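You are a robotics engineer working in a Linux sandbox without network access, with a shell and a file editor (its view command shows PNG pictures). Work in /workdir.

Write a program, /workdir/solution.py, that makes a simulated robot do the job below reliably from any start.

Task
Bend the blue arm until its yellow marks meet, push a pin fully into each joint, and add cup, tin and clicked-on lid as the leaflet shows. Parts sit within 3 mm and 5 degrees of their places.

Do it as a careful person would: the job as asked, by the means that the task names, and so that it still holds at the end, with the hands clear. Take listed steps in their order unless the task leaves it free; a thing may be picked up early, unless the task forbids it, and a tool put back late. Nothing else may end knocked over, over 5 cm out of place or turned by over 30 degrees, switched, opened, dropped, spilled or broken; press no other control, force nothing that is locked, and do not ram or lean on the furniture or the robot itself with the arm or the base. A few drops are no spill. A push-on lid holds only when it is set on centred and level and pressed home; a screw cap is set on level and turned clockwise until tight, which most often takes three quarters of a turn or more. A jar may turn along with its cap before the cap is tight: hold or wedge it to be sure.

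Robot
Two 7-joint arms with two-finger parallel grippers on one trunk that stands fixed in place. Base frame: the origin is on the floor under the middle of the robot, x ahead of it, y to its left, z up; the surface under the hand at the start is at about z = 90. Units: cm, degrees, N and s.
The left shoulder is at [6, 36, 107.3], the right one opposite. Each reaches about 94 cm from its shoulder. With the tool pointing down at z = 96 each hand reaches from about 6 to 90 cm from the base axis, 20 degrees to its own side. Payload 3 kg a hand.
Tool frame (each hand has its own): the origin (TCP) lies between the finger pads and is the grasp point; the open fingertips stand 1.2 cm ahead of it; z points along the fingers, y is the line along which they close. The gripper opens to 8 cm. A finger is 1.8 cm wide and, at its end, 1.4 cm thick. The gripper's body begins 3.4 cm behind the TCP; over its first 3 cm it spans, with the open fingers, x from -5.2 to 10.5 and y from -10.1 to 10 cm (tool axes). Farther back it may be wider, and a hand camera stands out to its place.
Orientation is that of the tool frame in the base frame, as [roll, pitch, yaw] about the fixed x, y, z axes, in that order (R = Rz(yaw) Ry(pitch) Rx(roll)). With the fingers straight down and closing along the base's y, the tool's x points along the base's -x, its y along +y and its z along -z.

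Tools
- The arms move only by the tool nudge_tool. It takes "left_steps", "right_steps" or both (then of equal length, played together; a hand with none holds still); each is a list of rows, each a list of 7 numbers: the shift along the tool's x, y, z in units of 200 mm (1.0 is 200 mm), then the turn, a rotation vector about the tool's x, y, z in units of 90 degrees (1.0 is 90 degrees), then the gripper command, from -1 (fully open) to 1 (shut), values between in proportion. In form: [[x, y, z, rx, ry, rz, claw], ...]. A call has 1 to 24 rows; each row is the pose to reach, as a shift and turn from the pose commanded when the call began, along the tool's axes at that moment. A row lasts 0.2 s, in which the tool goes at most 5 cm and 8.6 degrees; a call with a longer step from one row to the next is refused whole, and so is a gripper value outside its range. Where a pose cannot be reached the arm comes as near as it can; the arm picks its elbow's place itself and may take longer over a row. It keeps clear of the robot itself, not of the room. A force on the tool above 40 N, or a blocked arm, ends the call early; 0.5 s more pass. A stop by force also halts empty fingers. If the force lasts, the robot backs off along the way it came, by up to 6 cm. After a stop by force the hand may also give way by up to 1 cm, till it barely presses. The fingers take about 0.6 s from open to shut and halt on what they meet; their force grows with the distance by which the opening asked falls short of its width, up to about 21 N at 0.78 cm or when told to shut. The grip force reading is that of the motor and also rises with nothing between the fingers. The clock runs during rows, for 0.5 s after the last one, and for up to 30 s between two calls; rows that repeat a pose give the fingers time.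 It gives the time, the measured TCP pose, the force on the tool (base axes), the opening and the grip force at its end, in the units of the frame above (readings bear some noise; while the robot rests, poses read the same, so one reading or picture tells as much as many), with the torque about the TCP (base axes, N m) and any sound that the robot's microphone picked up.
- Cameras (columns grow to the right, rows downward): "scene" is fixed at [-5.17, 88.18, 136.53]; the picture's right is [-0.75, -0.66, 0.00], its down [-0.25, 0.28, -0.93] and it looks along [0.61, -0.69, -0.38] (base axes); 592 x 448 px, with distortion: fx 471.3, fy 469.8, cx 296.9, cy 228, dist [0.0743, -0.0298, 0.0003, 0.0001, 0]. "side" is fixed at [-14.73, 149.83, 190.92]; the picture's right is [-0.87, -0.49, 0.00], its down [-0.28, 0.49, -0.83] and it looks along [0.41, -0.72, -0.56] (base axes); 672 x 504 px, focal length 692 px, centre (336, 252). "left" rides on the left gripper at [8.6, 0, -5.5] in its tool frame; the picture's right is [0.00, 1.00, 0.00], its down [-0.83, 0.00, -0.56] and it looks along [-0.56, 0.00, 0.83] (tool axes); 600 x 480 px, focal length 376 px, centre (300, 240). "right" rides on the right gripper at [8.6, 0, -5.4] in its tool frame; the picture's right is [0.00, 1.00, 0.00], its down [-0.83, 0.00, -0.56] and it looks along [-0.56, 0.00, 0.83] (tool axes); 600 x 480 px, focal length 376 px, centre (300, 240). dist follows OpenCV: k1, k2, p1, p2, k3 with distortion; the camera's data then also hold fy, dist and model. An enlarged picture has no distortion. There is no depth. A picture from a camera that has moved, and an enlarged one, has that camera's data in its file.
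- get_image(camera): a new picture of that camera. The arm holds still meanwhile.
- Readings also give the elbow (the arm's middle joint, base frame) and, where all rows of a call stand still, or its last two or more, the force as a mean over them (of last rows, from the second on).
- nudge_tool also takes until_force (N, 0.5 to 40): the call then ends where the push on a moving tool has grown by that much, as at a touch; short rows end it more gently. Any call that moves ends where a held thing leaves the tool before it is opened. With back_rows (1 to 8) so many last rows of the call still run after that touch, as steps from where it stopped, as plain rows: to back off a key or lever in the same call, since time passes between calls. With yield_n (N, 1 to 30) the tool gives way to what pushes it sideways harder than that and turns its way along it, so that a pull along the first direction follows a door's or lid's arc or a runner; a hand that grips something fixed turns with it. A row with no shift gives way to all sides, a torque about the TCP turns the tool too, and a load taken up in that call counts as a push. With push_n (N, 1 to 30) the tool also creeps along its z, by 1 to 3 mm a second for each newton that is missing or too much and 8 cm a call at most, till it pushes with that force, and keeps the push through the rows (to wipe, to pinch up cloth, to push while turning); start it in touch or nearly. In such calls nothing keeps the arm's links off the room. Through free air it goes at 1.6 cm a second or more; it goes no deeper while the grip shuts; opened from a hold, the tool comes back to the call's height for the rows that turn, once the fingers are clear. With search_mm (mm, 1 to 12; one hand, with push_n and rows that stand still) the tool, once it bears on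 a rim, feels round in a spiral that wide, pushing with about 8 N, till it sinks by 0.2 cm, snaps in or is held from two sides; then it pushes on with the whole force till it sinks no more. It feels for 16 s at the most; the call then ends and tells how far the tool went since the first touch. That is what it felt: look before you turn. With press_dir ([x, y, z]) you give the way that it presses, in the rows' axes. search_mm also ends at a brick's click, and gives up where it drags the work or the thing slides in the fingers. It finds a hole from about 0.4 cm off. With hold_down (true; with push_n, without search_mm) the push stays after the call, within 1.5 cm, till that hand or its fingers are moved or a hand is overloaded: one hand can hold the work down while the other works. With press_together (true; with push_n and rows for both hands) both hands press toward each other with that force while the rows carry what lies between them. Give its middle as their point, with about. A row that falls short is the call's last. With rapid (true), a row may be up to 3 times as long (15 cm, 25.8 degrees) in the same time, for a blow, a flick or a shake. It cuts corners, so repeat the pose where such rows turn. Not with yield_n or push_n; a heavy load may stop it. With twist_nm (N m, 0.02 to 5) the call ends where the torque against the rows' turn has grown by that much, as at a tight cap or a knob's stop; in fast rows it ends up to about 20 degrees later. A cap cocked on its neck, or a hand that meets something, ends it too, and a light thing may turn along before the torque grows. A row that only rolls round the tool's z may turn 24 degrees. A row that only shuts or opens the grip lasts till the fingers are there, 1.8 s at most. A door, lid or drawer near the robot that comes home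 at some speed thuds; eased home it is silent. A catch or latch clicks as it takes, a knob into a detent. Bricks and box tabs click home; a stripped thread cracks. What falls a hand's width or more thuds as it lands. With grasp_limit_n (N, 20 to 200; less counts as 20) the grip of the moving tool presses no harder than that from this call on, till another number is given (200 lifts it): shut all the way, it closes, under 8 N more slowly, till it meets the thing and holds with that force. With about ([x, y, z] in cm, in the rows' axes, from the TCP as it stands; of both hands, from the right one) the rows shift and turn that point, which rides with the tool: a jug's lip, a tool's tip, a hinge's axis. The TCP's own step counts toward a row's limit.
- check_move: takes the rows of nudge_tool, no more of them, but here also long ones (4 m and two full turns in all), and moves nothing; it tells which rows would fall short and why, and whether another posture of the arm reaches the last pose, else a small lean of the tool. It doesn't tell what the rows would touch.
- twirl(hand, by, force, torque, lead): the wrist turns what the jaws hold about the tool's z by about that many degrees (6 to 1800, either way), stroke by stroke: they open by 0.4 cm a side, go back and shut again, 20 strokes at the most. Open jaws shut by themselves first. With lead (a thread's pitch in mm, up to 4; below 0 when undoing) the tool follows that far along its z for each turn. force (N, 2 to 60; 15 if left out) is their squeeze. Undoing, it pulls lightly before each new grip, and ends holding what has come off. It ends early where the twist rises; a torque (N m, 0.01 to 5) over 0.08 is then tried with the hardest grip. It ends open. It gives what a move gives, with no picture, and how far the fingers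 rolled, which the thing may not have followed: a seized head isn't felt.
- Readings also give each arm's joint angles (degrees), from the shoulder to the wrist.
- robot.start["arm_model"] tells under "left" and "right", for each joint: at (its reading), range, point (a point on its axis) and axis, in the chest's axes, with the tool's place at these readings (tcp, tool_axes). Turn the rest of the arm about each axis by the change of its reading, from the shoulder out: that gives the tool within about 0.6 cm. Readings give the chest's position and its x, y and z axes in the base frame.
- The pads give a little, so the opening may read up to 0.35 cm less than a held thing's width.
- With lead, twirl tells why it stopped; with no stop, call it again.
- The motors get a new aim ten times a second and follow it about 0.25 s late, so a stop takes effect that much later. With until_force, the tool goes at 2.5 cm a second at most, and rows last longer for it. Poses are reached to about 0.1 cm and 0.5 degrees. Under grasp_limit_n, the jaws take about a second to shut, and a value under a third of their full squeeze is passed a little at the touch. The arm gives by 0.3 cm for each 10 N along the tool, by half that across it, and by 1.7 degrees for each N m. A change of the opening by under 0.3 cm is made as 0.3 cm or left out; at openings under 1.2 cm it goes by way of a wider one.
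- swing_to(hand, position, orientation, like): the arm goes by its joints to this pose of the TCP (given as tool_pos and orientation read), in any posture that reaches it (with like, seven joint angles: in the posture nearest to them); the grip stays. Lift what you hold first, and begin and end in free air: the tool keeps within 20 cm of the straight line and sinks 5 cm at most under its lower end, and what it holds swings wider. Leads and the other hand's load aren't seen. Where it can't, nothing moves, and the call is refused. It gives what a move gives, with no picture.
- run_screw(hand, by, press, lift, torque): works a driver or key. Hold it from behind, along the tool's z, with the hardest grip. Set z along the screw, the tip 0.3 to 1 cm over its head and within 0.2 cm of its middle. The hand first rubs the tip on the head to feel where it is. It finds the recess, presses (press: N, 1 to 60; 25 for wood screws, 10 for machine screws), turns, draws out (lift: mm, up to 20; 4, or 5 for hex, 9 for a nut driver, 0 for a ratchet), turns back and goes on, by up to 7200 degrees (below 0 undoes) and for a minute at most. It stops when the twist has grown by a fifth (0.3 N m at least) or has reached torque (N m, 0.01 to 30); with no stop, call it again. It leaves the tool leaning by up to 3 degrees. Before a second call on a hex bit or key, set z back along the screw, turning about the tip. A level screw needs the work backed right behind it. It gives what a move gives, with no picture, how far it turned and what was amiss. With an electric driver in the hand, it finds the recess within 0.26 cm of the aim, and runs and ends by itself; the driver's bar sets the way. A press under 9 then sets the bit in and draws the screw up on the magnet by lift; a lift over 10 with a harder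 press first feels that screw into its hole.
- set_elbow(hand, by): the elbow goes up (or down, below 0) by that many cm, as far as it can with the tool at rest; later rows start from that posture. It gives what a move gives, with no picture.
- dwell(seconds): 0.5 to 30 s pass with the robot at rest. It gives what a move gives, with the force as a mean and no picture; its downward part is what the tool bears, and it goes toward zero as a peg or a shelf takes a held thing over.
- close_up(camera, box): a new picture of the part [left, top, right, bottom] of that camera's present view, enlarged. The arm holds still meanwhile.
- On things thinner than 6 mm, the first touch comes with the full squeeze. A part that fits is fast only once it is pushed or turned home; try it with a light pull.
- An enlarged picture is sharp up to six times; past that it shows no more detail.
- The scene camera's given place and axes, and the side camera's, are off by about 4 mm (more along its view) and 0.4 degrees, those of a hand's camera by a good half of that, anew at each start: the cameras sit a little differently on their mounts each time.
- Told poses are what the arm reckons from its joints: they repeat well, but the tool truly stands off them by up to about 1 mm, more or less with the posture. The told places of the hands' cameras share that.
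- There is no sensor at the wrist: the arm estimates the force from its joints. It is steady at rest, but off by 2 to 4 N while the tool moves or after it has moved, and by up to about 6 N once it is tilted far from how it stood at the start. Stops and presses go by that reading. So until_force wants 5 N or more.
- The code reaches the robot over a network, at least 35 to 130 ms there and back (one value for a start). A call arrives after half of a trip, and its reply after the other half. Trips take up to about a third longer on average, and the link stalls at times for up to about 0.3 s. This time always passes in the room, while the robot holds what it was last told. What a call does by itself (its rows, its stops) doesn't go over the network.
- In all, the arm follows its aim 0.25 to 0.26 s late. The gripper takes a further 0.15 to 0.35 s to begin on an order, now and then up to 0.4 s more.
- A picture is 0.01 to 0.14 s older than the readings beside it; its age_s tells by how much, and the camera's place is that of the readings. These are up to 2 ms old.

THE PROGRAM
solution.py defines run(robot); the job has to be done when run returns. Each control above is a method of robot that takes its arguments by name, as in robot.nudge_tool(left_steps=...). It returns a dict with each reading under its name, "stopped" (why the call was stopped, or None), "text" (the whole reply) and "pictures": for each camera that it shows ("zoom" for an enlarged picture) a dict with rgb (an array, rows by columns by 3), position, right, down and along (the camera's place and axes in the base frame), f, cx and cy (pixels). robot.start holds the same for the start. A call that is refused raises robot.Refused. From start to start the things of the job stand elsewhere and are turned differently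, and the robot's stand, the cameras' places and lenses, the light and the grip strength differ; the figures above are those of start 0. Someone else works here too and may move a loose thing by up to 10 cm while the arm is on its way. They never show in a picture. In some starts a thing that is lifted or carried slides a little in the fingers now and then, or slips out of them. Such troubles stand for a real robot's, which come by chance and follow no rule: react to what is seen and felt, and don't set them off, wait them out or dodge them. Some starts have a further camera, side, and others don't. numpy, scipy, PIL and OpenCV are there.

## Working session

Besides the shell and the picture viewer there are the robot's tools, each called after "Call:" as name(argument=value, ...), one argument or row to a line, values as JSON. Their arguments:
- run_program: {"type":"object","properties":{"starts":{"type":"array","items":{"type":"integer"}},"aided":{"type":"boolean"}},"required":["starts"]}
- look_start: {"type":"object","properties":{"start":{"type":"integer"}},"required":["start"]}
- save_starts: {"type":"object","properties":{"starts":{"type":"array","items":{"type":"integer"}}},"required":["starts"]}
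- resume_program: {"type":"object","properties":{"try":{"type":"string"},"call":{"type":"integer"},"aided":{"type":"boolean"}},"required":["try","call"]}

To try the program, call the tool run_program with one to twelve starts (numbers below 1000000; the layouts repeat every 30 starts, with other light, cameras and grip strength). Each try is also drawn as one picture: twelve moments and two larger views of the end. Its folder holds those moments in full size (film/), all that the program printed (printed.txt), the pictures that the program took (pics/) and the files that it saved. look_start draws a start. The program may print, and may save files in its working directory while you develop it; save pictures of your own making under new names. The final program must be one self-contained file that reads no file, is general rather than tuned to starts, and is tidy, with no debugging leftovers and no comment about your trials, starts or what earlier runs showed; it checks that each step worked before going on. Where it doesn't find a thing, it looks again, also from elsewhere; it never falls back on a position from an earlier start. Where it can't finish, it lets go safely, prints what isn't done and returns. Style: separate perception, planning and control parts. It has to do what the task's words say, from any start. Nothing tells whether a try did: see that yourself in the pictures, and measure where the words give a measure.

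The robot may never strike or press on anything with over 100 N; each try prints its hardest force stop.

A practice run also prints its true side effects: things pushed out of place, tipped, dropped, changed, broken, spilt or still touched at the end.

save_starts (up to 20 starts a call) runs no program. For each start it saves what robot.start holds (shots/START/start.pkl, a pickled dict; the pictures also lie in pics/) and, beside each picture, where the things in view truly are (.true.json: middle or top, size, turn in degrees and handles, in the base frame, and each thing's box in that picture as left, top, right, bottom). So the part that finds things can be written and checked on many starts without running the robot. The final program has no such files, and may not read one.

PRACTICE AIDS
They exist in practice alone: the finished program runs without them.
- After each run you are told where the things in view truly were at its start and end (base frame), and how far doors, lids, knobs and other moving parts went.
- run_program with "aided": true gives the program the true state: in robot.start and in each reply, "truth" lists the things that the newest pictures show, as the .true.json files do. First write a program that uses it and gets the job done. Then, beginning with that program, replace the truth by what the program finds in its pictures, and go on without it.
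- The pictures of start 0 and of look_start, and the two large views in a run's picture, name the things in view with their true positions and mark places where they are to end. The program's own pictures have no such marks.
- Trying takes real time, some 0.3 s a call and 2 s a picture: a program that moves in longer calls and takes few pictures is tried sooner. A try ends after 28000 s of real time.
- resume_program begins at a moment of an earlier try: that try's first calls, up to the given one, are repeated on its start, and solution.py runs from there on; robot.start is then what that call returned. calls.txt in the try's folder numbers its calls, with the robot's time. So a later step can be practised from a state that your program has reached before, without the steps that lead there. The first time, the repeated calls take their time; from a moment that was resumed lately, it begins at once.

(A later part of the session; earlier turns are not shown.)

```bash
cd /workdir; cat src/e_tracker.py src/d_parts.py
```

```text
# --------------------------------------------------------------------------
# Perception: keeping the scene up to date
# --------------------------------------------------------------------------

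COUNTS = {"cup": 1, "pin": 4, "tin": 1, "lid": 1}
MOUNT_SPREAD = (0.2, 0.2, 0.3, 0.25, 0.25, 0.25)
# How far the tool may truly stand off its told pose.
STRAY_SPREAD = (0.07, 0.07, 0.07, 0.1, 0.1, 0.1)
# Shifts and turns that a part may have made between the fingers, the least first.
SLIPS = sorted(itertools.product((0, -0.25, 0.25, -0.5, 0.5), (0, -10, 10, -20, 20, -30, 30)),
               key=lambda slip: 30 * abs(slip[0]) + abs(slip[1]))
# The share of a part's edges that a picture has to confirm.
TRUSTED = 0.52


def convincing(kind, fit, count):
    """Whether a fit shows a loose part. A pin's head alone does not tell which way round it lies."""
    shown, shares = fit.by_group([1] * len(PARTS[kind]))
    return fit.quality > TRUSTED and fit.count > count and (kind != "pin" or shown[1] < 15 or shares[1] > 0.3)


class Tracker:
    """Follows the things on the table, and learns how each hand's camera truly sits on its mount.

    The scene holds the blue arm where it stands relative to the tool's told pose at the last look;
    offset tells how far that is from its true place.
    """

    def __init__(self):
        self.scene = Scene()
        self.mounts, self.offset = np.zeros(12), np.zeros(8)
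        self.covariance = np.diag(np.square((1, 1, 0.05, 4, 1, 1, 1, 1) + 2 * MOUNT_SPREAD))
        self.unseen = np.zeros((0, 3))

    @staticmethod
    def camera(view, mounts, stray=np.zeros(6)):
        first = 6 * HANDS.index(view.hand)
        true_mount = view.tool @ small_pose(stray) @ CAMERA @ small_pose(mounts[first:first + 6])
        return true_mount @ (view.tool @ CAMERA).inverse() @ view.told

    def calibrate(self, views):
        """Learn a camera's mount from its open fingers, which stand alike in all of its views."""
        blend = copy.copy(views[0])
        blend.rgb, blend.gap = np.mean([view.rgb for view in views], 0), None
        fingers = [(solid, blend.tool) for solid in finger_solids(views[0].gap)]
        first = 6 * HANDS.index(blend.hand)
        guesses = [self.mounts + shift * np.eye(12)[first + axis]
                   for axis, shift in ((0, 0.0), (0, -0.25), (0, 0.25), (1, -0.25), (1, 0.25))]
        fit = max((fit_edges([blend], lambda _: fingers, guess, self.covariance[8:, 8:], (0.7, 0.4, 0.2, 0.1, 0.06),
                             lambda values, _: self.camera(blend, values), spacing=0.1, tolerance=0.04)
                   for guess in guesses), key=lambda fit: fit.quality)
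        if fit.quality > 0.7:
            self.mounts, self.covariance[8:, 8:] = fit.values, fit.covariance + np.eye(12) * 0.02 ** 2

    def survey(self, views):
        """Find the blue arm, the furniture and the parts. Tells whether the blue arm was found."""
        scene = self.scene
        for hand in HANDS:
            self.calibrate([view for view in views if view.hand == hand])
        for view in views:
            view.camera = self.camera(view, self.mounts)
        scene.arm = np.append(find_base(views), np.zeros(4))
        if not self.find_joints(views):
            scene.arm = None
            return False
        for name, solid, find in (("holder", HOLDER, find_holder), ("leaflet", LEAFLET, find_leaflet)):
            pose = find(views, scene.solids())
            if pose is not None:
                scene.furniture[name] = (solid, pose)
        self.search_anew()
        self.search(views)
        return True

    def fit_arm(self, views, arm, covariance, reaches, links=5):
        """Fit the first links of the blue arm, the cameras' mounts and how the tool strays in each view."""
        prior = np.concatenate([arm, self.mounts, np.zeros(6 * len(views))])
        return fit_edges(views, lambda values: self.scene.assembly(values[:8], links), prior,
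                         block_diag(covariance, np.diag(np.square(STRAY_SPREAD * len(views)))), reaches,
                         lambda values, i: self.camera(views[i], values[8:20], values[20 + 6 * i:]),
                         self.scene.solids(links=0), 0.5)

    def adopt(self, fit, views):
        """Take a fit over if all links agree with the views, and tell whether they do."""
        sizes = [len(items) for items in LINKS] + [len(PARTS[thing.kind]) for thing in self.scene.riders()]
        shown, shares = fit.by_group(sizes)
        self.last=fit;fit.parts=(shown,shares)  # dev
        good = fit.quality > 0.6 and fit.count > 40 and (shares[:5][shown[:5] > 30] > 0.5).all()
        if good:
            self.covariance, self.mounts = fit.covariance[:20, :20], fit.values[8:20]
            self.offset[:3] = -views[0].tool.R @ fit.values[20:23] * (len(views) == 1)
            self.scene.set_arm(fit.values[:8] + self.offset)
        for view in views:
            view.camera = self.camera(view, self.mounts)
        return good

    def find_joints(self, views):
        """Find all joint angles afresh, from the base outward."""
        arm, covariance = self.scene.arm - self.offset, self.covariance.copy()
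        covariance[4:8, 4:8] += np.eye(4) * 10.0 ** 2
        for joint in range(4):
            arm = self.fit_arm(views, arm, covariance, (1.0, 0.5, 0.25), joint + 1).values[:8]
            arm[4 + joint] = find_angle(views, arm, joint, self.scene.solids(links=0))
        return self.adopt(self.fit_arm(views, arm, covariance, (0.8, 0.4, 0.2, 0.12)), views)

    def loosen(self, spreads):
        """Take in that each joint may have turned by about so much."""
        self.covariance[4:8, 4:8] += np.diag(np.square(spreads))

    def follow_arm(self, view):
        """Refit the blue arm. Tells whether the view shows it as expected."""
        return self.adopt(self.fit_arm([view], self.scene.arm - self.offset, self.covariance, (0.7, 0.4, 0.2, 0.12)),
                          [view])

    def follow_parts(self, view, held=None):
        """Refit the loose parts that the view should show, and look for any that have been moved."""
        scene = self.scene
        for thing in scene.things:
            others = scene.solids([thing])
            if thing.link is None and thing is not held and view.sees(thing.skin(), others).mean() > 0.5:
                pose, fit = fit_resting(thing.kind, thing.pose, [view], scene, others)
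                if convincing(thing.kind, fit, 15):
                    thing.pose, thing.sure = pose, True
                elif view.shows(thing, others, 0.7):
                    thing.sure = False
        self.search([view])

    def proud(self, thing, seat, way, view):
        """How far a part that was put in along a way stands out of its seat; None where the view does not show it."""
        if abs(unit(seat.p - view.camera.p) @ way) > 0.9:
            return None
        others, spread = self.scene.solids([thing]), (0.05, 0.05, 0.4, 1, 1, 1)
        fits = [fit_part(thing.kind, seat.shifted(-out * way), [view], others, spread, axes_along(way), spacing=0.2)
                for out in (np.arange(0, SHAFT - 0.5, 0.6) if thing.kind == "pin" else (0.0,))]
        pose, fit = best_of(fits)
        self.last=fit  # dev
        return (seat.p - pose.p) @ way if fit.quality > TRUSTED and fit.count > 15 else None

    def missing(self, kind):
        return COUNTS[kind] - sum(thing.sure for thing in self.scene.things if thing.kind == kind)

    def search_anew(self):
        """Count all of the table as not yet searched."""
        cells = table_cells(TABLE + 1.5, 3.0).reshape(-1, 1, 3)
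        self.unseen = cells[clearance(np.dstack([cells, np.zeros((len(cells), 1))]), self.scene.solids()) > 0, 0]

    def next_to_search(self, near):
        """The spot that is nearest to a given one among those not yet searched, or None."""
        if not len(self.unseen):
            return None
        nearest = np.linalg.norm(self.unseen - near, axis=1).argmin()
        spot = self.unseen[nearest]
        self.unseen = self.unseen[np.linalg.norm(self.unseen - spot, axis=1) > 4]
        return spot

    def search(self, views):
        scene = self.scene
        for kind, view in itertools.product(COUNTS, views):
            for rests in (RESTS[kind][:1], RESTS[kind][1:]):
                if self.missing(kind) > 0 or (rests[0] == RESTS[kind][0] and kind in ("pin", "cup")):
                    self.search_view(kind, rests, view, views)
        for kind in COUNTS:
            if self.missing(kind) <= 0:
                scene.things = [thing for thing in scene.things if thing.sure or thing.kind != kind]
        for view in views:
            if len(self.unseen):
                rays = [view.sees(self.unseen + shift, scene.solids()) for shift in (2 * X, -2 * X, 2 * Y, -2 * Y)]
                close = np.linalg.norm(self.unseen - view.camera.p, axis=1) < 62
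                self.unseen = self.unseen[(np.sum(rays, 0) < 3) | ~close]

    def search_view(self, kind, rests, view, views):
        scene = self.scene

        def known():
            return scene.solids([thing for thing in scene.things if not thing.sure])

        for pixel in eye_catchers(view, kind, known()):
            fits = [fit_resting(kind, guess, views, scene, known())
                    for guess in distinct(matching_poses(view, kind, pixel, rests, scene, known()))[:3]]
            if fits:
                pose, fit = best_of(fits)
                thing = Thing(kind, pose)
                if (convincing(kind, fit, 25) and view.shows(thing, known(), 0.4)
                        and clearance(thing.bulk(), known()) > -0.7):
                    self.enter(thing)

    def enter(self, found):
        """Add a part to the scene, as the nearest one of its kind that has been lost if there is any."""
        lost = [thing for thing in self.scene.loose(found.kind) if not thing.sure]
        if lost:
            thing = min(lost, key=lambda thing: np.linalg.norm(thing.pose.p - found.pose.p))
            thing.pose, thing.sure = found.pose, True
        else:
            self.scene.things.append(found)

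    def in_hand(self, thing, view):
        """The pose of a held part: the least slip among those that explain its outline best. None if none does."""
        def score(pose, fit):
            end_on = thing.kind == "pin" and fit.by_group([1, 1, 1])[0][1] < 8
            likelihood = math.exp(-(angle_between(pose.z, thing.pose.z) / 35) ** 2) * (0.3 if end_on else 1.0)
            return fit.length * fit.quality ** 12 * likelihood

        pivot = thing.pose(Z * EYE_CATCHER[thing.kind][0])
        sight = Pose(pivot, axes(pivot - view.camera.p, view.tool.R[:, 1]))
        guesses = [sight @ Pose(Y * shift, spin(X * turn)) @ sight.inverse() @ thing.pose for shift, turn in SLIPS]
        others = self.scene.solids([thing])
        fits = [fit_part(thing.kind, guess, [view], others, (0.05, 0.3, 0.15, 8, 1, 1), sight.R,
                         (0.2, 0.12, 0.08, 0.06), close=True, spacing=0.12) for guess in guesses]
        scores = np.array([score(pose, fit) for pose, fit in fits])
        pose, fit = fits[np.argmax(scores >= 0.9 * scores.max())]
        self.last=fit  # dev
        return pose if fit.quality > TRUSTED and fit.count > 25 else None


# --------------------------------------------------------------------------
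# Perception: finding the loose parts
# --------------------------------------------------------------------------

# How each part can come to rest: the rise of its axis, and the height of its frame.
RESTS = {"pin": ((0, HEAD_RADIUS), (90, HEAD_HALF)), "cup": ((90, 0), (8, 1.76), (-90, CUP_TOP)),
         "tin": ((90, 0), (9, 1.68), (-90, TIN_TOP), (-7, 2.85)), "lid": ((90, 0), (-35, 2.62), (-90, 3.3))}
# The point on each part's axis that catches the eye, and how far from it the eye may be caught.
EYE_CATCHER = {"pin": (0.0, 0.6), "cup": (2.8, 2.0), "tin": (4.0, 3.0), "lid": (1.5, 2.0)}
GRAIN = 0.15


def resting_axes(rise, step):
    """The directions, step degrees apart, of a part's axis that rises by so much."""
    turns = range(0, 360, step) if abs(rise) < 90 else (0,)
    return [heading(turn) * polar(rise)[0] + Z * polar(rise)[1] for turn in turns]


def log_slopes(view, blur):
    """How the logarithms of the colours change along rows and columns, per blur pixels."""
    logs = cv2.GaussianBlur(np.log(view.rgb + 8.0), (0, 0), 0.9 * blur)
    return [cv2.Sobel(logs, cv2.CV_32F, *order, scale=blur / 8) for order in ((1, 0), (0, 1))]


def eye_catchers(view, kind, others):
    """Pixels at which a part of some kind may be, the likeliest first."""
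    scale = view.f * max(0.5, -view.camera.z[2]) / (view.camera.p[2] - TABLE)
    free = ~view.mask([part for part in others if part[0] is not LINKS[0][0]])
    reddish, yellowish = tinted(view.rgb, (1, -1, 0)), tinted(view.rgb, (0, 1, -1))
    if kind == "pin":
        cue = cv2.GaussianBlur(np.float32(free & (reddish > 0.65) & (yellowish < 0.4)), (0, 0), 0.5 * scale) / 0.3
    elif kind == "cup":
        cue = cv2.GaussianBlur(np.float32(free & (reddish > 0.25) & (yellowish > 0.5)), (0, 0), 1.8 * scale) / 0.2
    else:
        u, v = (np.tanh(slope.mean(2) / 0.08) * free for slope in log_slopes(view, max(1.0, GRAIN * scale)))
        uu, uv, vv = (cv2.GaussianBlur(product, (0, 0), 1.6 * scale) for product in (u * u, u * v, v * v))
        cue = ((uu + vv) / 2 - np.hypot((uu - vv) / 2, uv)) / 0.025
    rows, columns = np.nonzero((cue > 1) & (cue >= cv2.dilate(cue, np.ones((round(1.5 * scale),) * 2))) & free)
    pixels = np.column_stack([columns, rows])[np.argsort(-cue[rows, columns])]
    spots = view.on_level(pixels, TABLE + 1)
    return pixels[(spots[:, 0] > AREA_X[0]) & (spots[:, 0] < AREA_X[1]) & (np.abs(spots[:, 1]) < AREA_Y[1])][:8]


def matching_poses(view, kind, pixel, rests, scene, others):
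    """Resting poses of a part near a pixel, the one whose outline lies best on the picture's edges first."""
    along, reach = EYE_CATCHER[kind]
    floor = scene.floor_at(view.on_level(pixel, TABLE + 1.5))
    grain = max(1.0, GRAIN * view.f / ((view.on_level(pixel, floor + 1) - view.camera.p) @ view.camera.z))
    slopes = log_slopes(view, grain)
    steps = np.arange(-round(reach / GRAIN), round(reach / GRAIN) + 1) * grain
    shifts = np.array(list(itertools.product(steps, steps)))
    found = []
    for rise, height in rests:
        for axis in resting_axes(rise, 12):
            def pose_at(spot):
                return frame_on(view.on_level(spot, floor + height + along * axis[2]) - along * axis, axis)

            edges = Edges(view, Thing(kind, pose_at(pixel)).placed(), others, 0.5)
            if len(edges.pixels) > 8:
                across = sum(view.sample(edges.pixels + shifts[:, None], slope) * edges.normals[:, i:i + 1]
                             for i, slope in enumerate(slopes))
                strength = np.where(edges.tints.any(1), -(across * edges.tints).sum(2), np.abs(across.mean(2)))
                scores = np.tanh(strength / 0.1).sum(1) / (len(edges.pixels) + 8)
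                found.append((scores.max(), pose_at(pixel + shifts[scores.argmax()])))
    return [pose for _, pose in sorted(found, key=lambda match: -match[0])]


def distinct(poses):
    """Those of the poses whose axes differ well from all before them."""
    kept = []
    for pose in poses:
        if all(angle_between(pose.z, other.z) > 30 for other in kept):
            kept.append(pose)
    return kept


def fit_part(kind, guess, views, others, spread, frame=np.eye(3), reaches=(0.5, 0.25, 0.12), close=False, spacing=0.3):
    """A part's pose near a guess, and the fit. spread holds the shifts and turns to expect in a frame."""
    pivot = guess(Z * EYE_CATCHER[kind][0])

    def pose_of(values):
        turn = spin(frame @ values[3:])
        return Pose(pivot + frame @ values[:3] + turn @ (guess.p - pivot), turn @ guess.R)

    def shape(values):
        return list(zip((CLOSE_PARTS if close else PARTS)[kind], itertools.repeat(pose_of(values))))

    fit = fit_edges(views, shape, np.zeros(6), np.diag(np.square(spread)), reaches,
                    others=others, spacing=spacing, tolerance=0.07)
    return pose_of(fit.values), fit


def settled(kind, pose, scene):
    """The resting pose that is nearest to a pose. A part may lean where it lies on something."""
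    rise = 90 - angle_between(pose.z, Z)
    rest, height = min(RESTS[kind], key=lambda rest: abs(rest[0] - rise))
    axis = pose.z if 5 < abs(rest - rise) < 20 else heading(azimuth(pose.z)) * polar(rest)[0] + Z * polar(rest)[1]
    return frame_on(np.append(pose.p[:2], scene.floor_at(pose.p) + height), axis)


def best_of(fits):
    return max(fits, key=lambda pair: pair[1].count * pair[1].quality)


def fit_resting(kind, guess, views, scene, others):
    """A resting pose near a guess. A pin's shaft is tried at several angles, as its gleam and shadow mislead."""
    lying = abs(guess.z[2]) < 0.95
    spread = (0.6, 0.6, 0.02) + ((1.5, 1.5, 15) if lying else (0.2, 0.2, 0.2))
    pose, fit = fit_part(kind, settled(kind, guess, scene), views, others, spread)
    if kind == "pin" and lying and fit.quality < 0.9:
        turned = [Pose(pose.p, spin(Z * turn) @ pose.R) for turn in (-12, -6, 6, 12)]
        pose, fit = best_of([(pose, fit)] + [fit_part(kind, other, views, others, spread, reaches=(0.15, 0.1))
                                             for other in turned])
    return settled(kind, pose, scene), fit
```

```bash
cd /workdir; cat src/b_shapes.py; grep -n "lid" runs/039_start14/log.txt | head -40
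```

```text
# --------------------------------------------------------------------------
# Shapes of the parts and of the robot's hand
# --------------------------------------------------------------------------

BLUE = (-0.5, -0.5, 1.0)
NOT_BLUE = (0.5, 0.5, -1.0)
HOLE = (0.0, 0.0, -1.0)
DARK = (-0.33, -0.33, -0.33)
METAL = (0.0, 0.0, 0.0)
RED = (1.0, -0.5, -0.5)
ORANGE = (1.0, 0.0, -1.0)

# The blue arm, drawn with its marks together. Its frame stands on the table under the turret's
# axis, x runs along the three level joints, and the arm reaches toward -y.
JOINTS = ("turret", "shoulder", "elbow", "wrist")
# How far a pinned level joint gives under a load.
PLAY = 3.9
JOINT_RANGES = ((-45, 60), (-30, 45), (-90, 15), (-45, 75))
PLATE = (-9.0, 8.5, -17.5, 9.0)
PLATE_TOP, BASE_TOP, TURRET_TOP = 0.75, 3.8, 5.0
SHOULDER = vec(0, 10.5)
ELBOW = 17 * polar(110)
WRIST = 14 * polar(235)
FRONT = (-2.15, -0.38)
BACK = (-0.13, 1.9)
WRIST_RING = vec(-1.25, -6.7, 0.58)
CUP_RING = vec(-5.8, -13.5, 1.35)
# For each joint: the link that has the mouth of its pin's hole, the mouth, and the way in.
HOLES = (
    (1, np.append(5.52 * polar(121.9), TURRET_TOP), -Z),
    (2, np.append(FRONT[0], 1.9 * polar(80)), X),
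    (2, np.append(FRONT[0], ELBOW + 1.9 * polar(70)), X),
    (4, np.append(FRONT[0], 1.9 * polar(90)), X),
)


def blue_arm_links():
    """Solids and decals of base, turret, upper arm, forearm and wrist, each in its own frame."""
    def face_mark(degrees, inner, outer, centre, x):
        return Decal(at_x(dash(degrees, inner, outer, 0.36, centre), x), -X, NOT_BLUE)

    def top_mark(inner, outer, z):
        return Decal(at_z(dash(195, inner, outer, 0.36), z), Z, NOT_BLUE)

    def cap(centre):
        return Decal(at_x(circle(0.86, centre, 20), FRONT[0] - 0.09), -X, NOT_BLUE)

    def hole(joint):
        _, mouth, way = HOLES[joint]
        return Decal(Pose(mouth, axes_along(way))(at_z(circle(0.33, n=12), 0)), -way, HOLE)

    def motor(centre):
        return slab_x(circle(2.3, centre, 16), BACK[1], 3.5)

    origin, r = vec(0, 0), 1.25
    plate = [(x, y, r) for x in (PLATE[0] + r, PLATE[1] - r) for y in (PLATE[2] + r, PLATE[3] - r)]
    c, s = polar(235)
    cover = rectangle(4.15, 10.3, 3.0, 4.5) @ vec((c, s), (s, -c))
    base = [slab_z(rounded(plate, 16), 0, PLATE_TOP, DARK), drum(PLATE_TOP, BASE_TOP, 7.47, BLUE),
            top_mark(6.67, 7.43, BASE_TOP), drum(PLATE_TOP, CUP_RING[2], 2.42, centre=CUP_RING[:2], n=16)]
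    turret = [drum(BASE_TOP, TURRET_TOP, 6.58, BLUE),
              slab_x(rounded([(*SHOULDER, 3.57), (-2.9, TURRET_TOP, 0.1), (2.9, TURRET_TOP, 0.1)]), *BACK, BLUE),
              motor(SHOULDER), top_mark(5.36, 6.56, TURRET_TOP), hole(0),
              face_mark(10, 2.85, 3.52, SHOULDER, BACK[0])]
    upper = [slab_x(rounded([(0, 0, 2.8), (*ELBOW, 2.56)]), *FRONT, BLUE), cap(origin), cap(ELBOW), hole(1), hole(2),
             face_mark(10, 1.78, 2.62, origin, FRONT[0]), face_mark(125, 1.57, 2.41, ELBOW, FRONT[0])]
    forearm = [slab_x(rounded([(0, 0, 3.28), (*WRIST, 3.18)]), *BACK, BLUE), slab_x(cover, 0.3, 1.6, BLUE),
               motor(origin), motor(WRIST),
               face_mark(125, 2.54, 3.17, origin, BACK[0]), face_mark(40, 2.51, 3.12, WRIST, BACK[0])]
    wrist = [slab_x(rounded([(0, 0, 2.51), (-3.18, 0, 0.99)]), *FRONT, BLUE), cap(origin), hole(3),
             face_mark(40, 1.56, 2.41, origin, FRONT[0]),
             drum(-WRIST_RING[2], WRIST_RING[2], 2.56, METAL, True, WRIST_RING[:2], 24)]
    return base, turret, upper, forearm, wrist


LINKS = blue_arm_links()


def link_poses(values):
    """Frames of the five links for values (x, y, z, yaw, and the four joint angles)."""
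    poses = [Pose(values[:3], spin(Z * values[3]))]
    for pivot, axis, angle in zip((vec(0, 0), SHOULDER, ELBOW, WRIST), (Z, X, X, X), values[4:8]):
        poses.append(poses[-1] @ Pose(np.append(0, pivot), spin(axis * angle)))
    return poses


def with_angle(values, joint, angle):
    values = np.array(values, float)
    values[4 + joint] = angle
    return values


def blue_arm(values, links=5):
    return [(item, pose) for items, pose in zip(LINKS[:links], link_poses(values)) for item in items]


# A pin's frame lies in the middle of its head, with z toward the tip. Tin, lid and cup have
# their frames in the middle of the foot, with z up.
HEAD_RADIUS, HEAD_HALF, SHAFT_RADIUS, PIN_TIP = 0.8, 0.9, 0.3, 4.5
SHAFT = PIN_TIP - HEAD_HALF
TIN_FLANGE, TIN_TOP, LID_FOOT, LID_TOP, CUP_TOP = 4.08, 7.0, 6.2, 3.4, 5.25
PIN_HEAD = lathe(((-HEAD_HALF, 0.65), (-0.855, 0.755), (-0.75, HEAD_RADIUS), (HEAD_HALF, HEAD_RADIUS)), RED, n=24)
SHAFT_PROFILE = ((HEAD_HALF, SHAFT_RADIUS), (PIN_TIP - 0.18, SHAFT_RADIUS), (PIN_TIP, 0.18))
PARTS = {
    "pin": [PIN_HEAD, lathe(SHAFT_PROFILE, METAL, n=12)],
    "tin": [lathe(((0, 1.7), (TIN_FLANGE, 2.0)), METAL), drum(TIN_FLANGE, 4.35, 2.35, METAL, n=32),
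            drum(4.35, TIN_TOP, 2.0, METAL, n=32), Decal(at_z(circle(1.9, n=32), TIN_TOP), Z, DARK)],
    "lid": [drum(0, 1.22, 2.35, METAL, True, n=32), lathe(((1.22, 2.35), (2.0, 0.88))),
            lathe(((2.0, 0.88), (LID_TOP - 0.12, 0.88), (LID_TOP, 0.76)), METAL, n=24)],
    "cup": [lathe(((0, 1.78), (CUP_TOP, 2.54)), ORANGE)],
}
# The parts in the detail that a close look shows, and that tells how they are tilted.
CLOSE_PARTS = dict(PARTS, cup=[lathe(((0, 1.68), (0.06, 1.82), (0.2, 1.88), (CUP_TOP, 2.555)), ORANGE)],
                   pin=[PIN_HEAD, lathe(SHAFT_PROFILE, METAL, True, n=12),
                        Decal(at_z(circle(HEAD_RADIUS, n=24), HEAD_HALF), Z, METAL)])
# Spheres along each part's axis, as (z, radius), that stand for it while it is carried.
BULK = {"pin": ((-0.3, 0.9), (0.3, 0.9), (1.6, 0.4), (2.4, 0.4), (3.3, 0.4), (4.2, 0.4)),
        "tin": ((1.4, 2.0), (4.2, 2.4), (5.6, 2.2)), "lid": ((1.0, 2.4), (2.6, 1.1)),
        "cup": ((1.5, 2.2), (4.0, 2.7))}

HOLDER = box(-8.5, 8.5, -2.5, 2.5, 0, 4, DARK)
# The leaflet's frame lies in the middle of its lower edge, with x leading behind it.
LEAFLET_WIDTH, LEAFLET_RISE = 42.0, vec(13.5, 0, 26.5)
LEAFLET = Solid([at_z(rectangle(-1, 20, -23, 23), 0), at_z(rectangle(12.5, 15.5, -23, 23), 27)])


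def frame_on(place, axis):
    """A frame for a round thing, with x up where the thing lies."""
    return Pose(place, axes(axis, X if abs(axis[2]) > 0.75 else Z))


class Thing:
    """A part. One that fills a slot rides on a link of the blue arm."""

    def __init__(self, kind, pose):
        self.kind, self.pose = kind, pose
        self.slot = self.link = self.seat = None
        self.sure = True

    def placed(self, pose=None):
        return [(item, pose or self.pose) for item in PARTS[self.kind]]

    def solids(self, pose):
        return [(item, pose) for item in PARTS[self.kind] if isinstance(item, Solid)]

    def skin(self):
        return corners_of(self.placed())[::5]

    def bulk(self):
        return np.array([(*self.pose(Z * z), radius) for z, radius in BULK[self.kind]])

    @property
    def middle(self):
        return self.bulk()[:, :3].mean(0)


class Scene:
    """What is known of the things on the table."""

    def __init__(self):
        self.arm = None
        self.things = []
        self.furniture = {}

    def loose(self, kind):
        return [thing for thing in self.things if thing.kind == kind and thing.link is None]

    def riders(self):
        return [thing for thing in self.things if thing.link is not None]

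    def filler(self, slot):
        return next((thing for thing in self.things if thing.slot == slot), None)

    def attach(self, thing, pose, slot, link):
        thing.pose, thing.slot, thing.link = pose, slot, link
        thing.seat = link_poses(self.arm)[link].inverse() @ pose

    def lose(self, thing, guess):
        thing.pose, thing.slot, thing.link, thing.sure = guess, None, None, False

    def set_arm(self, values):
        self.arm = np.array(values, float)
        for thing in self.riders():
            thing.pose = link_poses(self.arm)[thing.link] @ thing.seat

    def floor_at(self, spot):
        """The height of the table, or of the blue arm's plate, under a spot."""
        x, y, _ = link_poses(self.arm)[0].inverse()(spot)
        return TABLE + PLATE_TOP * (PLATE[0] < x < PLATE[1] and PLATE[2] < y < PLATE[3])

    def assembly(self, arm, links=5, without=()):
        """The first links of the blue arm with the parts that ride on them, for given values."""
        frames = link_poses(arm)
        return blue_arm(arm, links) + [part for thing in self.riders() if thing.link < links and thing not in without
                                       for part in thing.placed(frames[thing.link] @ thing.seat)]

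    def solids(self, without=(), arm=None, links=5):
        """All placed solids but those of some things, with the blue arm as it is or as given."""
        placed = self.assembly(self.arm if arm is None else arm, links, without) + list(self.furniture.values())
        placed += [part for thing in self.things if thing.link is None and thing not in without
                   for part in thing.placed()]
        return [(item, pose) for item, pose in placed if isinstance(item, Solid)]


# Where a hand's camera is meant to sit in the tool's frame.
CAMERA = Pose((8.6, 0, -5.45), axes(vec(-0.563, 0, 0.826), Y))
# A finger's pad in the tool's x and z: the centre and radius of its rounded corners, and where it begins.
PAD_CORNER, PAD_ROUND, PAD_BACK, PAD_THICKNESS = vec(0.41, 0, 0.73), 0.47, -0.55, 1.42


def fingertip(way):
    """The point of the shut fingers that leads when they move along a direction in the tool's frame."""
    return PAD_CORNER * (np.sign(way[0].round(3)), 0, 1) + PAD_ROUND * unit(way * (1, 0, 1))


def finger_solids(gap, margin=0.0):
    """The two fingers in the tool's frame."""
    x, _, z = PAD_CORNER
    pad = rounded([(side * u, v, radius + margin) for side in (1, -1)
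                   for u, v, radius in ((x, z, PAD_ROUND), (x + PAD_ROUND - 0.02, PAD_BACK + 0.02, 0.02))], 24)
    solids = []
    for sign in (1, -1):
        def section(half, inner, outer, z):
            span = sorted((sign * (gap / 2 + inner - margin), sign * (gap / 2 + outer + margin)))
            return at_z(rectangle(-half - margin, half + margin, *span), z)
        faces = [np.insert(pad, 1, sign * (gap / 2 + y), 1) for y in (-margin / 3, PAD_THICKNESS + margin)]
        solids += [Solid(faces, METAL),
                   Solid([section(1.0, 0.8, 1.6, PAD_BACK + 0.1), section(1.1, 1.0, 2.8, -2.4)]),
                   Solid([section(1.1, 1.0, 2.8, -2.4), section(1.1, 1.0, 2.8, -3.6)])]
    return solids
7:survey [58.66 3.42 89.92 0.02 29.99 29.91 -60.00 45.07] [0.04 0.05 0.13 -0.17 0.25 -0.04 -0.13 -0.01 0.50 0.21 -0.14 0.17] ((cup [47.69 -30.04 90.00]) (pin [70.53 -6.34 90.80]) (pin [40.26 5.30 90.80]) (pin [42.50 11.81 90.80]) (pin [48.34 34.25 90.80]) (tin [50.40 -47.58 90.00]) (lid [41.93 -38.44 90.00])) ((holder [55.00 26.00 90.00] 90.00) (leaflet [79.09 24.62 90.00] -1.00))
176:pick lid [41.69 -38.26 90.00] right [-12 -19 10 142 -3 76 -16] 0.86 [0.34 -0.00 -0.94] 1.76 (195 0)
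188:SETBACK the lid slipped out of the fingers
196:pick lid [83.70 65.04 90.00] left [-13 47 -13 60 14 54 -11] 0.99 [-0.34 -0.00 -0.94] 1.76 (195 0)
197:  look False [58.57 3.53 89.99 0.02 1.13 0.20 0.55 0.45] - - - - - - - - - - 0 ((lid [83.70 65.04 90.00])) (- - - -)
199:SETBACK the lid is not where it was
201:  look False [58.57 3.53 89.99 0.02 1.13 0.20 0.55 0.45] - - - - - - - - - - 0 ((lid [83.70 65.04 90.00])) (- - - -)
209:  look False [58.57 3.53 89.99 0.02 1.13 0.20 0.55 0.45] - - - - - - - - - - 0 ((lid [57.10 61.89 92.62])) (- - - -)
210:SETBACK there is no way to bring the lid to its place
212:  look False [58.57 3.53 89.99 0.02 1.13 0.20 0.55 0.45] - - - - - - - - - - 0 ((lid [57.10 61.89 92.62])) (- - - -)
214:  look False [58.57 3.53 89.99 0.02 1.13 0.20 0.55 0.45] - - - - - - - - - - 2 ((lid [57.10 61.89 92.62])) (- - - -)
216:  look False [58.57 3.53 89.99 0.02 1.13 0.20 0.55 0.45] - - - - - - - - - - 0 ((lid [57.10 61.89 92.62])) (1.00 0.20 - -)
218:  look True [58.54 3.48 90.04 0.02 1.13 0.20 0.55 0.45] 8 - - - - - - - - - 61 ((lid [57.10 61.89 92.62])) (1.00 0.20 0.50 0.20)
220:  look False [58.54 3.48 90.04 0.02 1.13 0.20 0.55 0.45] - - - - - - - - - - 0 ((lid [57.10 61.89 92.62])) (- - - -)
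222:  look False [58.54 3.48 90.04 0.02 1.13 0.20 0.55 0.45] - - - - - - - - - - 0 ((lid [57.10 61.89 92.62])) (- - - -)
226:  look True [58.48 3.49 90.00 0.02 1.13 0.18 0.56 0.47] 7 6 9 9 - - 9 - 3 - 282 ((lid [65.04 10.98 93.37])) (1.00 0.20 0.50 0.20)
227:SETBACK there is no way to bring the lid to its place
229:  look True [58.52 3.48 89.95 0.02 1.16 0.22 0.56 0.45] 8 7 9 9 - - 6 - 8 - 282 ((lid [65.04 10.98 93.37])) (1.00 0.20 0.50 0.20)
231:  look True [58.49 3.45 89.99 0.02 1.16 0.22 0.56 0.45] 9 7 4 - - - 9 - 7 - 350 ((lid [65.04 10.98 93.37])) (1.00 0.20 0.50 0.20)
233:  look True [58.44 3.45 90.03 0.02 1.14 0.22 0.51 0.49] 8 6 7 - 9 - 9 - 7 - 337 ((lid [65.04 10.98 93.37])) (1.00 0.20 0.50 0.20)
235:  look True [58.46 3.45 89.99 0.02 1.05 0.20 0.49 0.45] 8 7 7 9 9 2 9 - 4 - 402 ((lid [65.04 10.98 93.37])) (1.00 0.20 0.50 0.20)
237:  look False [58.46 3.45 89.99 0.02 1.05 0.20 0.49 0.45] 9 - - 4 4 2 - - - 4 224 ((lid [65.04 10.98 93.37])) (1.00 0.20 0.50 0.20)
239:  look True [58.53 3.52 90.03 0.02 1.05 0.20 0.48 0.48] 9 9 8 8 7 9 7 - 9 6 507 ((lid [65.04 10.98 93.37])) (1.00 0.20 0.50 0.20)
244:SETBACK there is no way to bring the lid to its place
246:  look True [58.45 3.45 89.97 0.01 1.02 0.17 0.47 0.56] 9 9 9 8 8 7 - - 9 5 546 ((lid [58.32 -12.55 93.37])) (1.00 0.20 0.50 0.20)
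247:SETBACK there is no way to bring the lid to its place
252:shove lid [51.21 -37.44 92.62] right [-7 -4 6 128 -2 75 32] 3.52 [-2.27 -10.76 0.00] 8.00 [-0.32 -0.04 -0.94]
259:shove lid [45.82 -39.25 92.62] right [-38 -22 40 146 28 45 42] 5.73 [-5.30 -9.64 0.00] 8.00 [0.18 0.10 -0.98]
266:shove lid [48.11 -34.15 92.62] right [-25 7 22 113 20 96 -42] 4.90 [-10.86 -1.73 0.00] 8.00 [-0.53 0.41 -0.74]
271:pick lid [40.85 -32.39 90.00] right [-49 -52 51 154 40 70 -57] 1.18 [-0.00 -0.00 -1.00] 1.76 (210 0)
274:SETBACK the lid is not where it was
276:  look False [58.51 3.52 90.02 -0.00 0.96 0.17 0.49 0.53] 9 - - - - - - - - - 25 ((lid [39.29 -32.96 92.62])) (1.00 0.20 0.50 0.20)
277:SETBACK there is no way to bring the lid to its place
282:shove lid [39.18 -33.00 92.62] left [52 31 13 88 7 40 57] 3.82 [-1.83 -10.85 0.00] 8.00 [-0.00 -0.42 -0.91]
289:shove lid [44.55 -37.18 92.62] right [-8 -4 -7 134 38 79 43] 4.16 [-9.50 -5.55 0.00] 0.00 [-0.18 0.68 -0.71]
296:shove lid [39.19 -34.98 92.62] left [36 30 33 97 -36 37 -90] 4.08 [3.23 -10.52 0.00] 0.00 [0.26 -0.33 -0.91]
300:  look False [58.52 3.49 90.06 -0.00 0.96 0.15 0.50 0.53] - - - - - - - - - - 0 ((lid [42.59 -46.07 92.62])) (- - 0.50 0.20)
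305:shove lid [44.90 -37.01 92.62] right [-10 -6 3 134 25 74 41] 3.80 [-8.31 -7.21 0.00] 0.00 [-0.25 0.43 -0.87]
310:pick lid [39.74 -35.17 90.00] right [-18 -20 -1 148 36 83 42] 1.63 [0.71 -0.00 -0.71] 1.76 (105 0)
313:SETBACK the lid is not where it was
```

```bash
cd /workdir; tail -60 runs/039_start14/log.txt | cut -c1-260
```

```text
  shoved - [-11.48 -1.87 -0.00] [0.90 -3.40 -0.70]
  from right [23.08 -44.79 122.59] [-56 -53 23 144 21 102 -50] 0.50
  look True [58.51 3.52 90.02 -0.00 0.96 0.17 0.49 0.53] 8 7 - - - - - - - - 142 () (- - - 0.20)
pick lid [40.85 -32.39 90.00] right [-49 -52 51 154 40 70 -57] 1.18 [-0.00 -0.00 -1.00] 1.76 (210 0)
  look False [58.51 3.52 90.02 -0.00 0.96 0.17 0.49 0.53] 9 - - - - - - - - - 39 () (1.00 0.20 0.50 0.20)
  seen True [39.29 -32.96 92.62] [0.80 -0.19 -0.57]
SETBACK the lid is not where it was
  from right [32.73 -28.30 126.59] [-59 -48 50 124 21 110 -19] 0.45
  look False [58.51 3.52 90.02 -0.00 0.96 0.17 0.49 0.53] 9 - - - - - - - - - 25 ((lid [39.29 -32.96 92.62])) (1.00 0.20 0.50 0.20)
SETBACK there is no way to bring the lid to its place
  from right [26.00 -33.00 125.50] [-52 -58 36 137 23 108 -29] 0.28
  look True [58.51 3.47 90.01 -0.00 0.96 0.17 0.49 0.53] 8 - - - - - - - - - 52 () (- 0.20 0.50 0.20)
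  from right [25.59 -24.41 122.59] [25 -41 -1 141 -8 94 33] 0.63
  look False [58.51 3.47 90.01 -0.00 0.96 0.17 0.49 0.53] 9 - - - - - - - - - 19 () (1.00 0.20 0.50 0.20)
shove lid [39.18 -33.00 92.62] left [52 31 13 88 7 40 57] 3.82 [-1.83 -10.85 0.00] 8.00 [-0.00 -0.42 -0.91]
  look False [58.51 3.47 90.01 -0.00 0.96 0.17 0.49 0.53] - - - - - - - - - - 0 () (1.00 0.20 0.50 0.20)
  shoved - [-1.91 -11.45 0.00] [0.90 -0.50 0.10]
  from right [32.72 -47.69 126.59] [-6 -23 -9 124 -5 104 -15] 0.26
  look False [58.51 3.47 90.01 -0.00 0.96 0.17 0.49 0.53] 9 - - - - - - - - - 18 () (- - - 0.20)
  from right [28.74 -44.96 122.59] [-4 -38 -10 138 3 91 -20] 0.29
  look True [58.53 3.50 90.05 -0.00 0.96 0.17 0.49 0.53] 9 4 - - - - - - - - 116 () (- - 0.50 0.20)
shove lid [44.55 -37.18 92.62] right [-8 -4 -7 134 38 79 43] 4.16 [-9.50 -5.55 0.00] 0.00 [-0.18 0.68 -0.71]
  look False [58.53 3.50 90.05 -0.00 0.96 0.17 0.49 0.53] 9 - - - - - - - - - 27 () (1.00 0.20 0.50 0.20)
  shoved - [-9.99 -5.81 -0.02] [-1.00 -2.10 -0.40]
  from right [25.82 -36.72 126.59] [1 -40 0 136 -6 105 4] 0.48
  look False [58.53 3.50 90.05 -0.00 0.96 0.17 0.49 0.53] - - - - - - - - - - 3 () (- - 0.50 0.20)
  from right [28.58 -34.62 125.59] [3 -38 -0 135 0 97 3] 0.22
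  look True [58.52 3.49 90.06 -0.00 0.96 0.15 0.50 0.53] 9 - - - - - - - - - 47 () (- 0.20 0.50 0.20)
shove lid [39.19 -34.98 92.62] left [36 30 33 97 -36 37 -90] 4.08 [3.23 -10.52 0.00] 0.00 [0.26 -0.33 -0.91]
  look False [58.52 3.49 90.06 -0.00 0.96 0.15 0.50 0.53] - - - - - - - - - - 0 () (1.00 0.20 0.50 0.20)
  shoved - [3.40 -11.09 0.06] [1.10 -1.30 -3.80]
  from right [29.00 -36.64 122.59] [-7 -41 7 141 -8 88 6] 0.34
  look False [58.52 3.49 90.06 -0.00 0.96 0.15 0.50 0.53] - - - - - - - - - - 0 ((lid [42.59 -46.07 92.62])) (- - 0.50 0.20)
  from right [35.00 -48.00 126.50] [-9 -19 -6 120 -4 104 -17] 0.35
  look False [58.52 3.49 90.06 -0.00 0.96 0.15 0.50 0.53] 9 - - - - - - - - - 22 () (- - - 0.20)
  from right [28.94 -44.99 122.59] [-8 -37 -8 138 4 91 -22] 0.30
  look True [58.51 3.49 90.03 -0.00 0.96 0.15 0.50 0.53] 9 2 - - - - - - - - 118 () (- - 0.50 0.20)
shove lid [44.90 -37.01 92.62] right [-10 -6 3 134 25 74 41] 3.80 [-8.31 -7.21 0.00] 0.00 [-0.25 0.43 -0.87]
  look False [58.51 3.49 90.03 -0.00 0.96 0.15 0.50 0.53] - - - - - - - - - - 2 () (1.00 0.20 0.50 0.20)
  shoved - [-8.74 -7.65 -0.00] [0.00 -1.80 -1.30]
  from right [27.19 -38.54 126.59] [-4 -38 2 135 -7 104 -0] 0.45
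  look False [58.51 3.49 90.03 -0.00 0.96 0.15 0.50 0.53] - - - - - - - - - - 0 () (- - 0.50 0.20)
pick lid [39.74 -35.17 90.00] right [-18 -20 -1 148 36 83 42] 1.63 [0.71 -0.00 -0.71] 1.76 (105 0)
  look False [58.51 3.49 90.03 -0.00 0.96 0.15 0.50 0.53] 9 - - - - - - - - - 21 () (1.00 0.20 0.50 0.20)
  seen True [38.63 -35.43 92.62] [0.79 0.23 -0.57]
SETBACK the lid is not where it was
  from right [28.05 -35.02 125.59] [-4 -39 4 136 2 98 -1] 0.43
  look True [58.50 3.52 90.06 -0.01 0.96 0.14 0.51 0.54] 9 - - - - - - - - - 43 () (- 0.20 0.50 0.20)
shove lid [38.59 -35.44 92.62] right [-32 -22 33 142 19 77 -27] 5.96 [-7.00 0.25 0.00] 8.00 [-0.30 0.13 -0.94]
  look False [58.50 3.52 90.06 -0.01 0.96 0.14 0.51 0.54] 9 - - - - - - - - - 24 () (1.00 0.20 0.50 0.20)
  shoved - [-7.59 0.29 -0.05] [-0.20 -2.00 -0.60]
  from left [17.42 -25.74 122.59] [67 14 4 89 12 69 59] 0.71
  look False [58.50 3.52 90.06 -0.01 0.96 0.14 0.51 0.54] - - - - - - - - - - 11 () (- 0.20 0.50 0.20)
  from right [32.68 -34.90 126.59] [-4 -26 3 126 5 104 -3] 0.31
  look True [58.52 3.48 90.04 -0.01 0.96 0.13 0.52 0.53] 9 - - - - - - - - - 54 () (- 0.20 0.50 0.20)
shove lid [38.24 -31.20 90.00] left [38 42 38 76 -41 64 67] 3.38 [-6.96 -0.72 0.00] 0.00 [0.25 -0.07 -0.97]
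  look False [58.52 3.48 90.04 -0.01 0.96 0.13 0.52 0.53] 9 - - - - - - - - - 21 () (1.00 0.20 0.50 0.20)
  shoved - [-7.58 -0.80 0.01] [2.50 -1.30 -2.50]
  from right [21.79 -45.11 123.68] [-33 -44 7 141 11 108 -37] 1.88
  look True [58.53 3.50 90.04 -0.01 0.96 0.13 0.52 0.53] 7 - - - - - - - - - 55 () (- - - 0.20)
```

```bash
cd /workdir; sed -n 176,262p runs/039_start14/log.txt | cut -c1-250; ls runs/039_start14 runs/039_start14/pics | head -30; tail -30 runs/039_start14/printed.txt
```

```text
pick lid [41.69 -38.26 90.00] right [-12 -19 10 142 -3 76 -16] 0.86 [0.34 -0.00 -0.94] 1.76 (195 0)
  look False [58.58 3.51 90.00 0.02 1.07 0.21 0.54 0.23] - - - - - - - - - - 0 () (- 0.20 0.50 0.20)
  seen True [41.75 -38.31 90.00] [-0.00 -0.00 1.00]
   open True 0.08
  look False [58.58 3.51 90.00 0.02 1.07 0.21 0.54 0.23] - - - - - - - - - - 0 () (- 0.20 0.50 0.20)
  seen True [41.76 -38.36 90.00] [-0.00 -0.00 1.00]
   open True 0.08
  grip 2.11 [1.20 0.50 1.10]
  look False [58.58 3.51 90.00 0.02 1.07 0.21 0.54 0.23] - - - - - - - - - - 0 () (- 0.20 0.50 0.20)
  held 0.83 135 ([-1.20 0.00 3.45] [0.36 0.00 -0.93]) true ([-0.71 0.06 1.94] -114.00 0 model mid [-0.60 0.00 1.64])
  HEARD (heard: thud)
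SETBACK a swing was stopped: stopped (right hand): the held thing left the tool; the commanded pose is now the measured one
SETBACK the lid slipped out of the fingers
  from right [33.95 -15.96 121.00] [4 -37 21 140 31 56 -7] 0.39
  look True [58.57 3.53 89.99 0.02 1.13 0.20 0.55 0.45] 9 9 8 6 8 9 7 9 9 6 762 () (1.00 0.20 0.50 0.20)
  rider wrist pin 0.21 1.00 60
  rider turret pin 0.10 0.84 49
  rider elbow pin 0.19 1.00 61
  rider shoulder pin 0.13 0.98 57
  rider tin -0.05 0.79 214
pick lid [83.70 65.04 90.00] left [-13 47 -13 60 14 54 -11] 0.99 [-0.34 -0.00 -0.94] 1.76 (195 0)
  look False [58.57 3.53 89.99 0.02 1.13 0.20 0.55 0.45] - - - - - - - - - - 0 ((lid [83.70 65.04 90.00])) (- - - -)
  seen False [83.70 65.04 90.00] [-0.00 0.00 1.00]
SETBACK the lid is not where it was
  from left [71.00 63.00 125.50] [-7 52 -17 28 -11 100 -60] 0.85
  look False [58.57 3.53 89.99 0.02 1.13 0.20 0.55 0.45] - - - - - - - - - - 0 ((lid [83.70 65.04 90.00])) (- - - -)
  from left [50.00 81.00 122.50] [-34 39 -13 46 11 111 -50] 0.36
  look False [58.57 3.53 89.99 0.02 1.13 0.20 0.55 0.45] - - - - - - - - - - 0 () (- - - -)
  from left [81.78 60.36 126.59] [-1 44 -12 48 -30 75 -91] 0.93
  look False [58.57 3.53 89.99 0.02 1.13 0.20 0.55 0.45] - - - - - - - - - - 0 () (- - - -)
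  from left [62.50 54.37 122.59] [-1 28 -18 68 -6 91 -10] 0.54
  look False [58.57 3.53 89.99 0.02 1.13 0.20 0.55 0.45] - - - - - - - - - - 0 () (- - - -)
  from left [49.11 68.36 126.59] [-16 22 -19 71 0 110 -38] 0.33
  look False [58.57 3.53 89.99 0.02 1.13 0.20 0.55 0.45] - - - - - - - - - - 0 ((lid [57.10 61.89 92.62])) (- - - -)
SETBACK there is no way to bring the lid to its place
  from left [44.00 60.00 125.50] [-8 -1 -17 101 -6 93 -25] 0.36
  look False [58.57 3.53 89.99 0.02 1.13 0.20 0.55 0.45] - - - - - - - - - - 0 ((lid [57.10 61.89 92.62])) (- - - -)
  from left [20.00 72.00 122.50] [-20 -23 -31 123 -10 92 -54] 0.37
  look False [58.57 3.53 89.99 0.02 1.13 0.20 0.55 0.45] - - - - - - - - - - 2 ((lid [57.10 61.89 92.62])) (- - - -)
  from left [62.00 39.00 126.50] [8 35 -17 51 3 119 -6] 0.64
  look False [58.57 3.53 89.99 0.02 1.13 0.20 0.55 0.45] - - - - - - - - - - 0 ((lid [57.10 61.89 92.62])) (1.00 0.20 - -)
  from left [35.00 24.00 122.50] [25 -25 -5 129 -10 89 30] 0.63
  look True [58.54 3.48 90.04 0.02 1.13 0.20 0.55 0.45] 8 - - - - - - - - - 61 ((lid [57.10 61.89 92.62])) (1.00 0.20 0.50 0.20)
  from left [81.00 68.00 126.50] [-12 47 -5 40 -19 75 -100] 1.34
  look False [58.54 3.48 90.04 0.02 1.13 0.20 0.55 0.45] - - - - - - - - - - 0 ((lid [57.10 61.89 92.62])) (- - - -)
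  from right [14.00 33.00 125.50] [-38 -50 84 95 70 80 84] 1.99
  look False [58.54 3.48 90.04 0.02 1.13 0.20 0.55 0.45] - - - - - - - - - - 0 ((lid [57.10 61.89 92.62])) (- - - -)
  from left [44.00 27.00 122.50] [9 -12 -0 118 13 82 -2] 0.37
  look True [58.54 3.39 90.00 0.02 1.13 0.20 0.56 0.45] 9 8 8 - - - 9 - 9 - 387 () (1.00 0.20 0.50 0.20)
  from left [57.57 7.95 127.34] [13 14 4 84 22 91 60] 0.71
  look True [58.48 3.49 90.00 0.02 1.13 0.18 0.56 0.47] 7 6 9 9 - - 9 - 3 - 282 ((lid [65.04 10.98 93.37])) (1.00 0.20 0.50 0.20)
SETBACK there is no way to bring the lid to its place
  from left [56.14 3.00 125.45] [17 12 5 87 16 84 66] 1.96
  look True [58.52 3.48 89.95 0.02 1.16 0.22 0.56 0.45] 8 7 9 9 - - 6 - 8 - 282 ((lid [65.04 10.98 93.37])) (1.00 0.20 0.50 0.20)
  from left [54.00 17.00 126.50] [10 16 7 78 11 104 15] 0.41
  look True [58.49 3.45 89.99 0.02 1.16 0.22 0.56 0.45] 9 7 4 - - - 9 - 7 - 350 ((lid [65.04 10.98 93.37])) (1.00 0.20 0.50 0.20)
  from left [47.38 12.75 126.92] [13 8 9 90 13 103 21] 1.74
  look True [58.44 3.45 90.03 0.02 1.14 0.22 0.51 0.49] 8 6 7 - 9 - 9 - 7 - 337 ((lid [65.04 10.98 93.37])) (1.00 0.20 0.50 0.20)
  from left [56.14 10.11 123.38] [8 11 5 100 45 79 34] 2.08
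  look True [58.46 3.45 89.99 0.02 1.05 0.20 0.49 0.45] 8 7 7 9 9 2 9 - 4 - 402 ((lid [65.04 10.98 93.37])) (1.00 0.20 0.50 0.20)
  from right [62.46 -5.34 127.13] [18 31 -5 60 32 106 63] 2.45
  look False [58.46 3.45 89.99 0.02 1.05 0.20 0.49 0.45] 9 - - 4 4 2 - - - 4 224 ((lid [65.04 10.98 93.37])) (1.00 0.20 0.50 0.20)
  from right [38.00 -12.00 122.50] [28 -14 0 121 15 76 16] 0.57
  look True [58.53 3.52 90.03 0.02 1.05 0.20 0.48 0.48] 9 9 8 8 7 9 7 - 9 6 507 ((lid [65.04 10.98 93.37])) (1.00 0.20 0.50 0.20)
  from left [48.00 41.00 126.50] [2 0 -8 99 4 103 -9] 0.38
  look True [58.56 3.44 90.02 0.02 1.05 0.20 0.48 0.48] 9 - - - - - - - - - 121 () (1.00 0.20 - -)
  from left [52.16 10.44 126.50] [19 16 6 78 4 100 25] 0.37
  look True [58.46 3.33 90.05 0.02 1.05 0.19 0.49 0.48] 7 7 9 5 - - 9 - 4 - 308 () (1.00 0.20 0.50 0.20)
SETBACK there is no way to bring the lid to its place
  from left [43.32 -2.08 123.34] [39 9 20 97 -35 81 -20] 0.91
  look True [58.45 3.45 89.97 0.01 1.02 0.17 0.47 0.56] 9 9 9 8 8 7 - - 9 5 546 ((lid [58.32 -12.55 93.37])) (1.00 0.20 0.50 0.20)
SETBACK there is no way to bring the lid to its place
  from right [50.00 -15.00 126.50] [1 -3 9 108 31 87 46] 0.77
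  look True [58.44 3.50 89.96 0.01 0.99 0.18 0.47 0.57] 9 7 9 7 6 2 9 - 7 6 416 () (1.00 0.20 0.50 0.20)
  from right [34.81 -46.09 122.59] [-7 -26 -8 130 6 88 -22] 0.51
  look True [58.49 3.51 90.01 0.00 0.98 0.17 0.48 0.56] 9 - - - 5 - - - - 6 138 () (- - 0.50 0.20)
shove lid [51.21 -37.44 92.62] right [-7 -4 6 128 -2 75 32] 3.52 [-2.27 -10.76 0.00] 8.00 [-0.32 -0.04 -0.94]
  look False [58.49 3.51 90.01 0.00 0.98 0.17 0.48 0.56] - - - - - - - - - - 0 () (1.00 0.20 0.50 0.20)
  shoved - [-2.44 -11.40 -0.00] [0.50 -0.60 0.60]
  from right [39.33 -43.54 126.59] [-8 -15 -0 116 -9 99 -4] 0.37
  look False [58.49 3.51 90.01 0.00 0.98 0.17 0.48 0.56] - - - - - - - - - - 0 () (- - 0.50 0.20)
  from right [35.07 -39.96 125.59] [-5 -26 -0 126 -1 94 -5] 0.25
  look False [58.49 3.51 90.01 0.00 0.98 0.17 0.48 0.56] 9 - - - - - - - - - 35 () (- 0.20 0.50 0.20)
shove lid [45.82 -39.25 92.62] right [-38 -22 40 146 28 45 42] 5.73 [-5.30 -9.64 0.00] 8.00 [0.18 0.10 -0.98]
  look False [58.49 3.51 90.01 0.00 0.98 0.17 0.48 0.56] - - - - - - - - - - 0 () (1.00 0.20 0.50 0.20)
  shoved - [-5.54 -10.18 -0.03] [0.80 -0.70 -0.40]
  from right [26.58 -41.14 122.59] [-29 -47 17 144 -2 87 -10] 0.78
runs/039_start14:
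calls.txt
film
film.png
log.txt
pics
printed.txt
solution.py

runs/039_start14/pics:
000_left.json
000_left.png
000_right.json
000_right.png
000_scene.json
000_scene.png
000_side.json
000_side.png
007_right.json
007_right.png
009_right.json
009_right.png
012_right.json
012_right.png
017_left.json
017_left.png
019_left.json
019_left.png
022_left.json
022_left.png
Lid: a swing was stopped: stopped (right hand): the held thing left the tool; the commanded pose is now the measured one.
Lid: the lid slipped out of the fingers.
Lid: the lid is not where it was.
Lid: there is no way to bring the lid to its place.
Lid: there is no way to bring the lid to its place.
Lid: there is no way to bring the lid to its place.
Lid: there is no way to bring the lid to its place.
Lid: the lid is not where it was.
Lid: there is no way to bring the lid to its place.
Lid: the lid is not where it was.
Not done: lid, cup.
```

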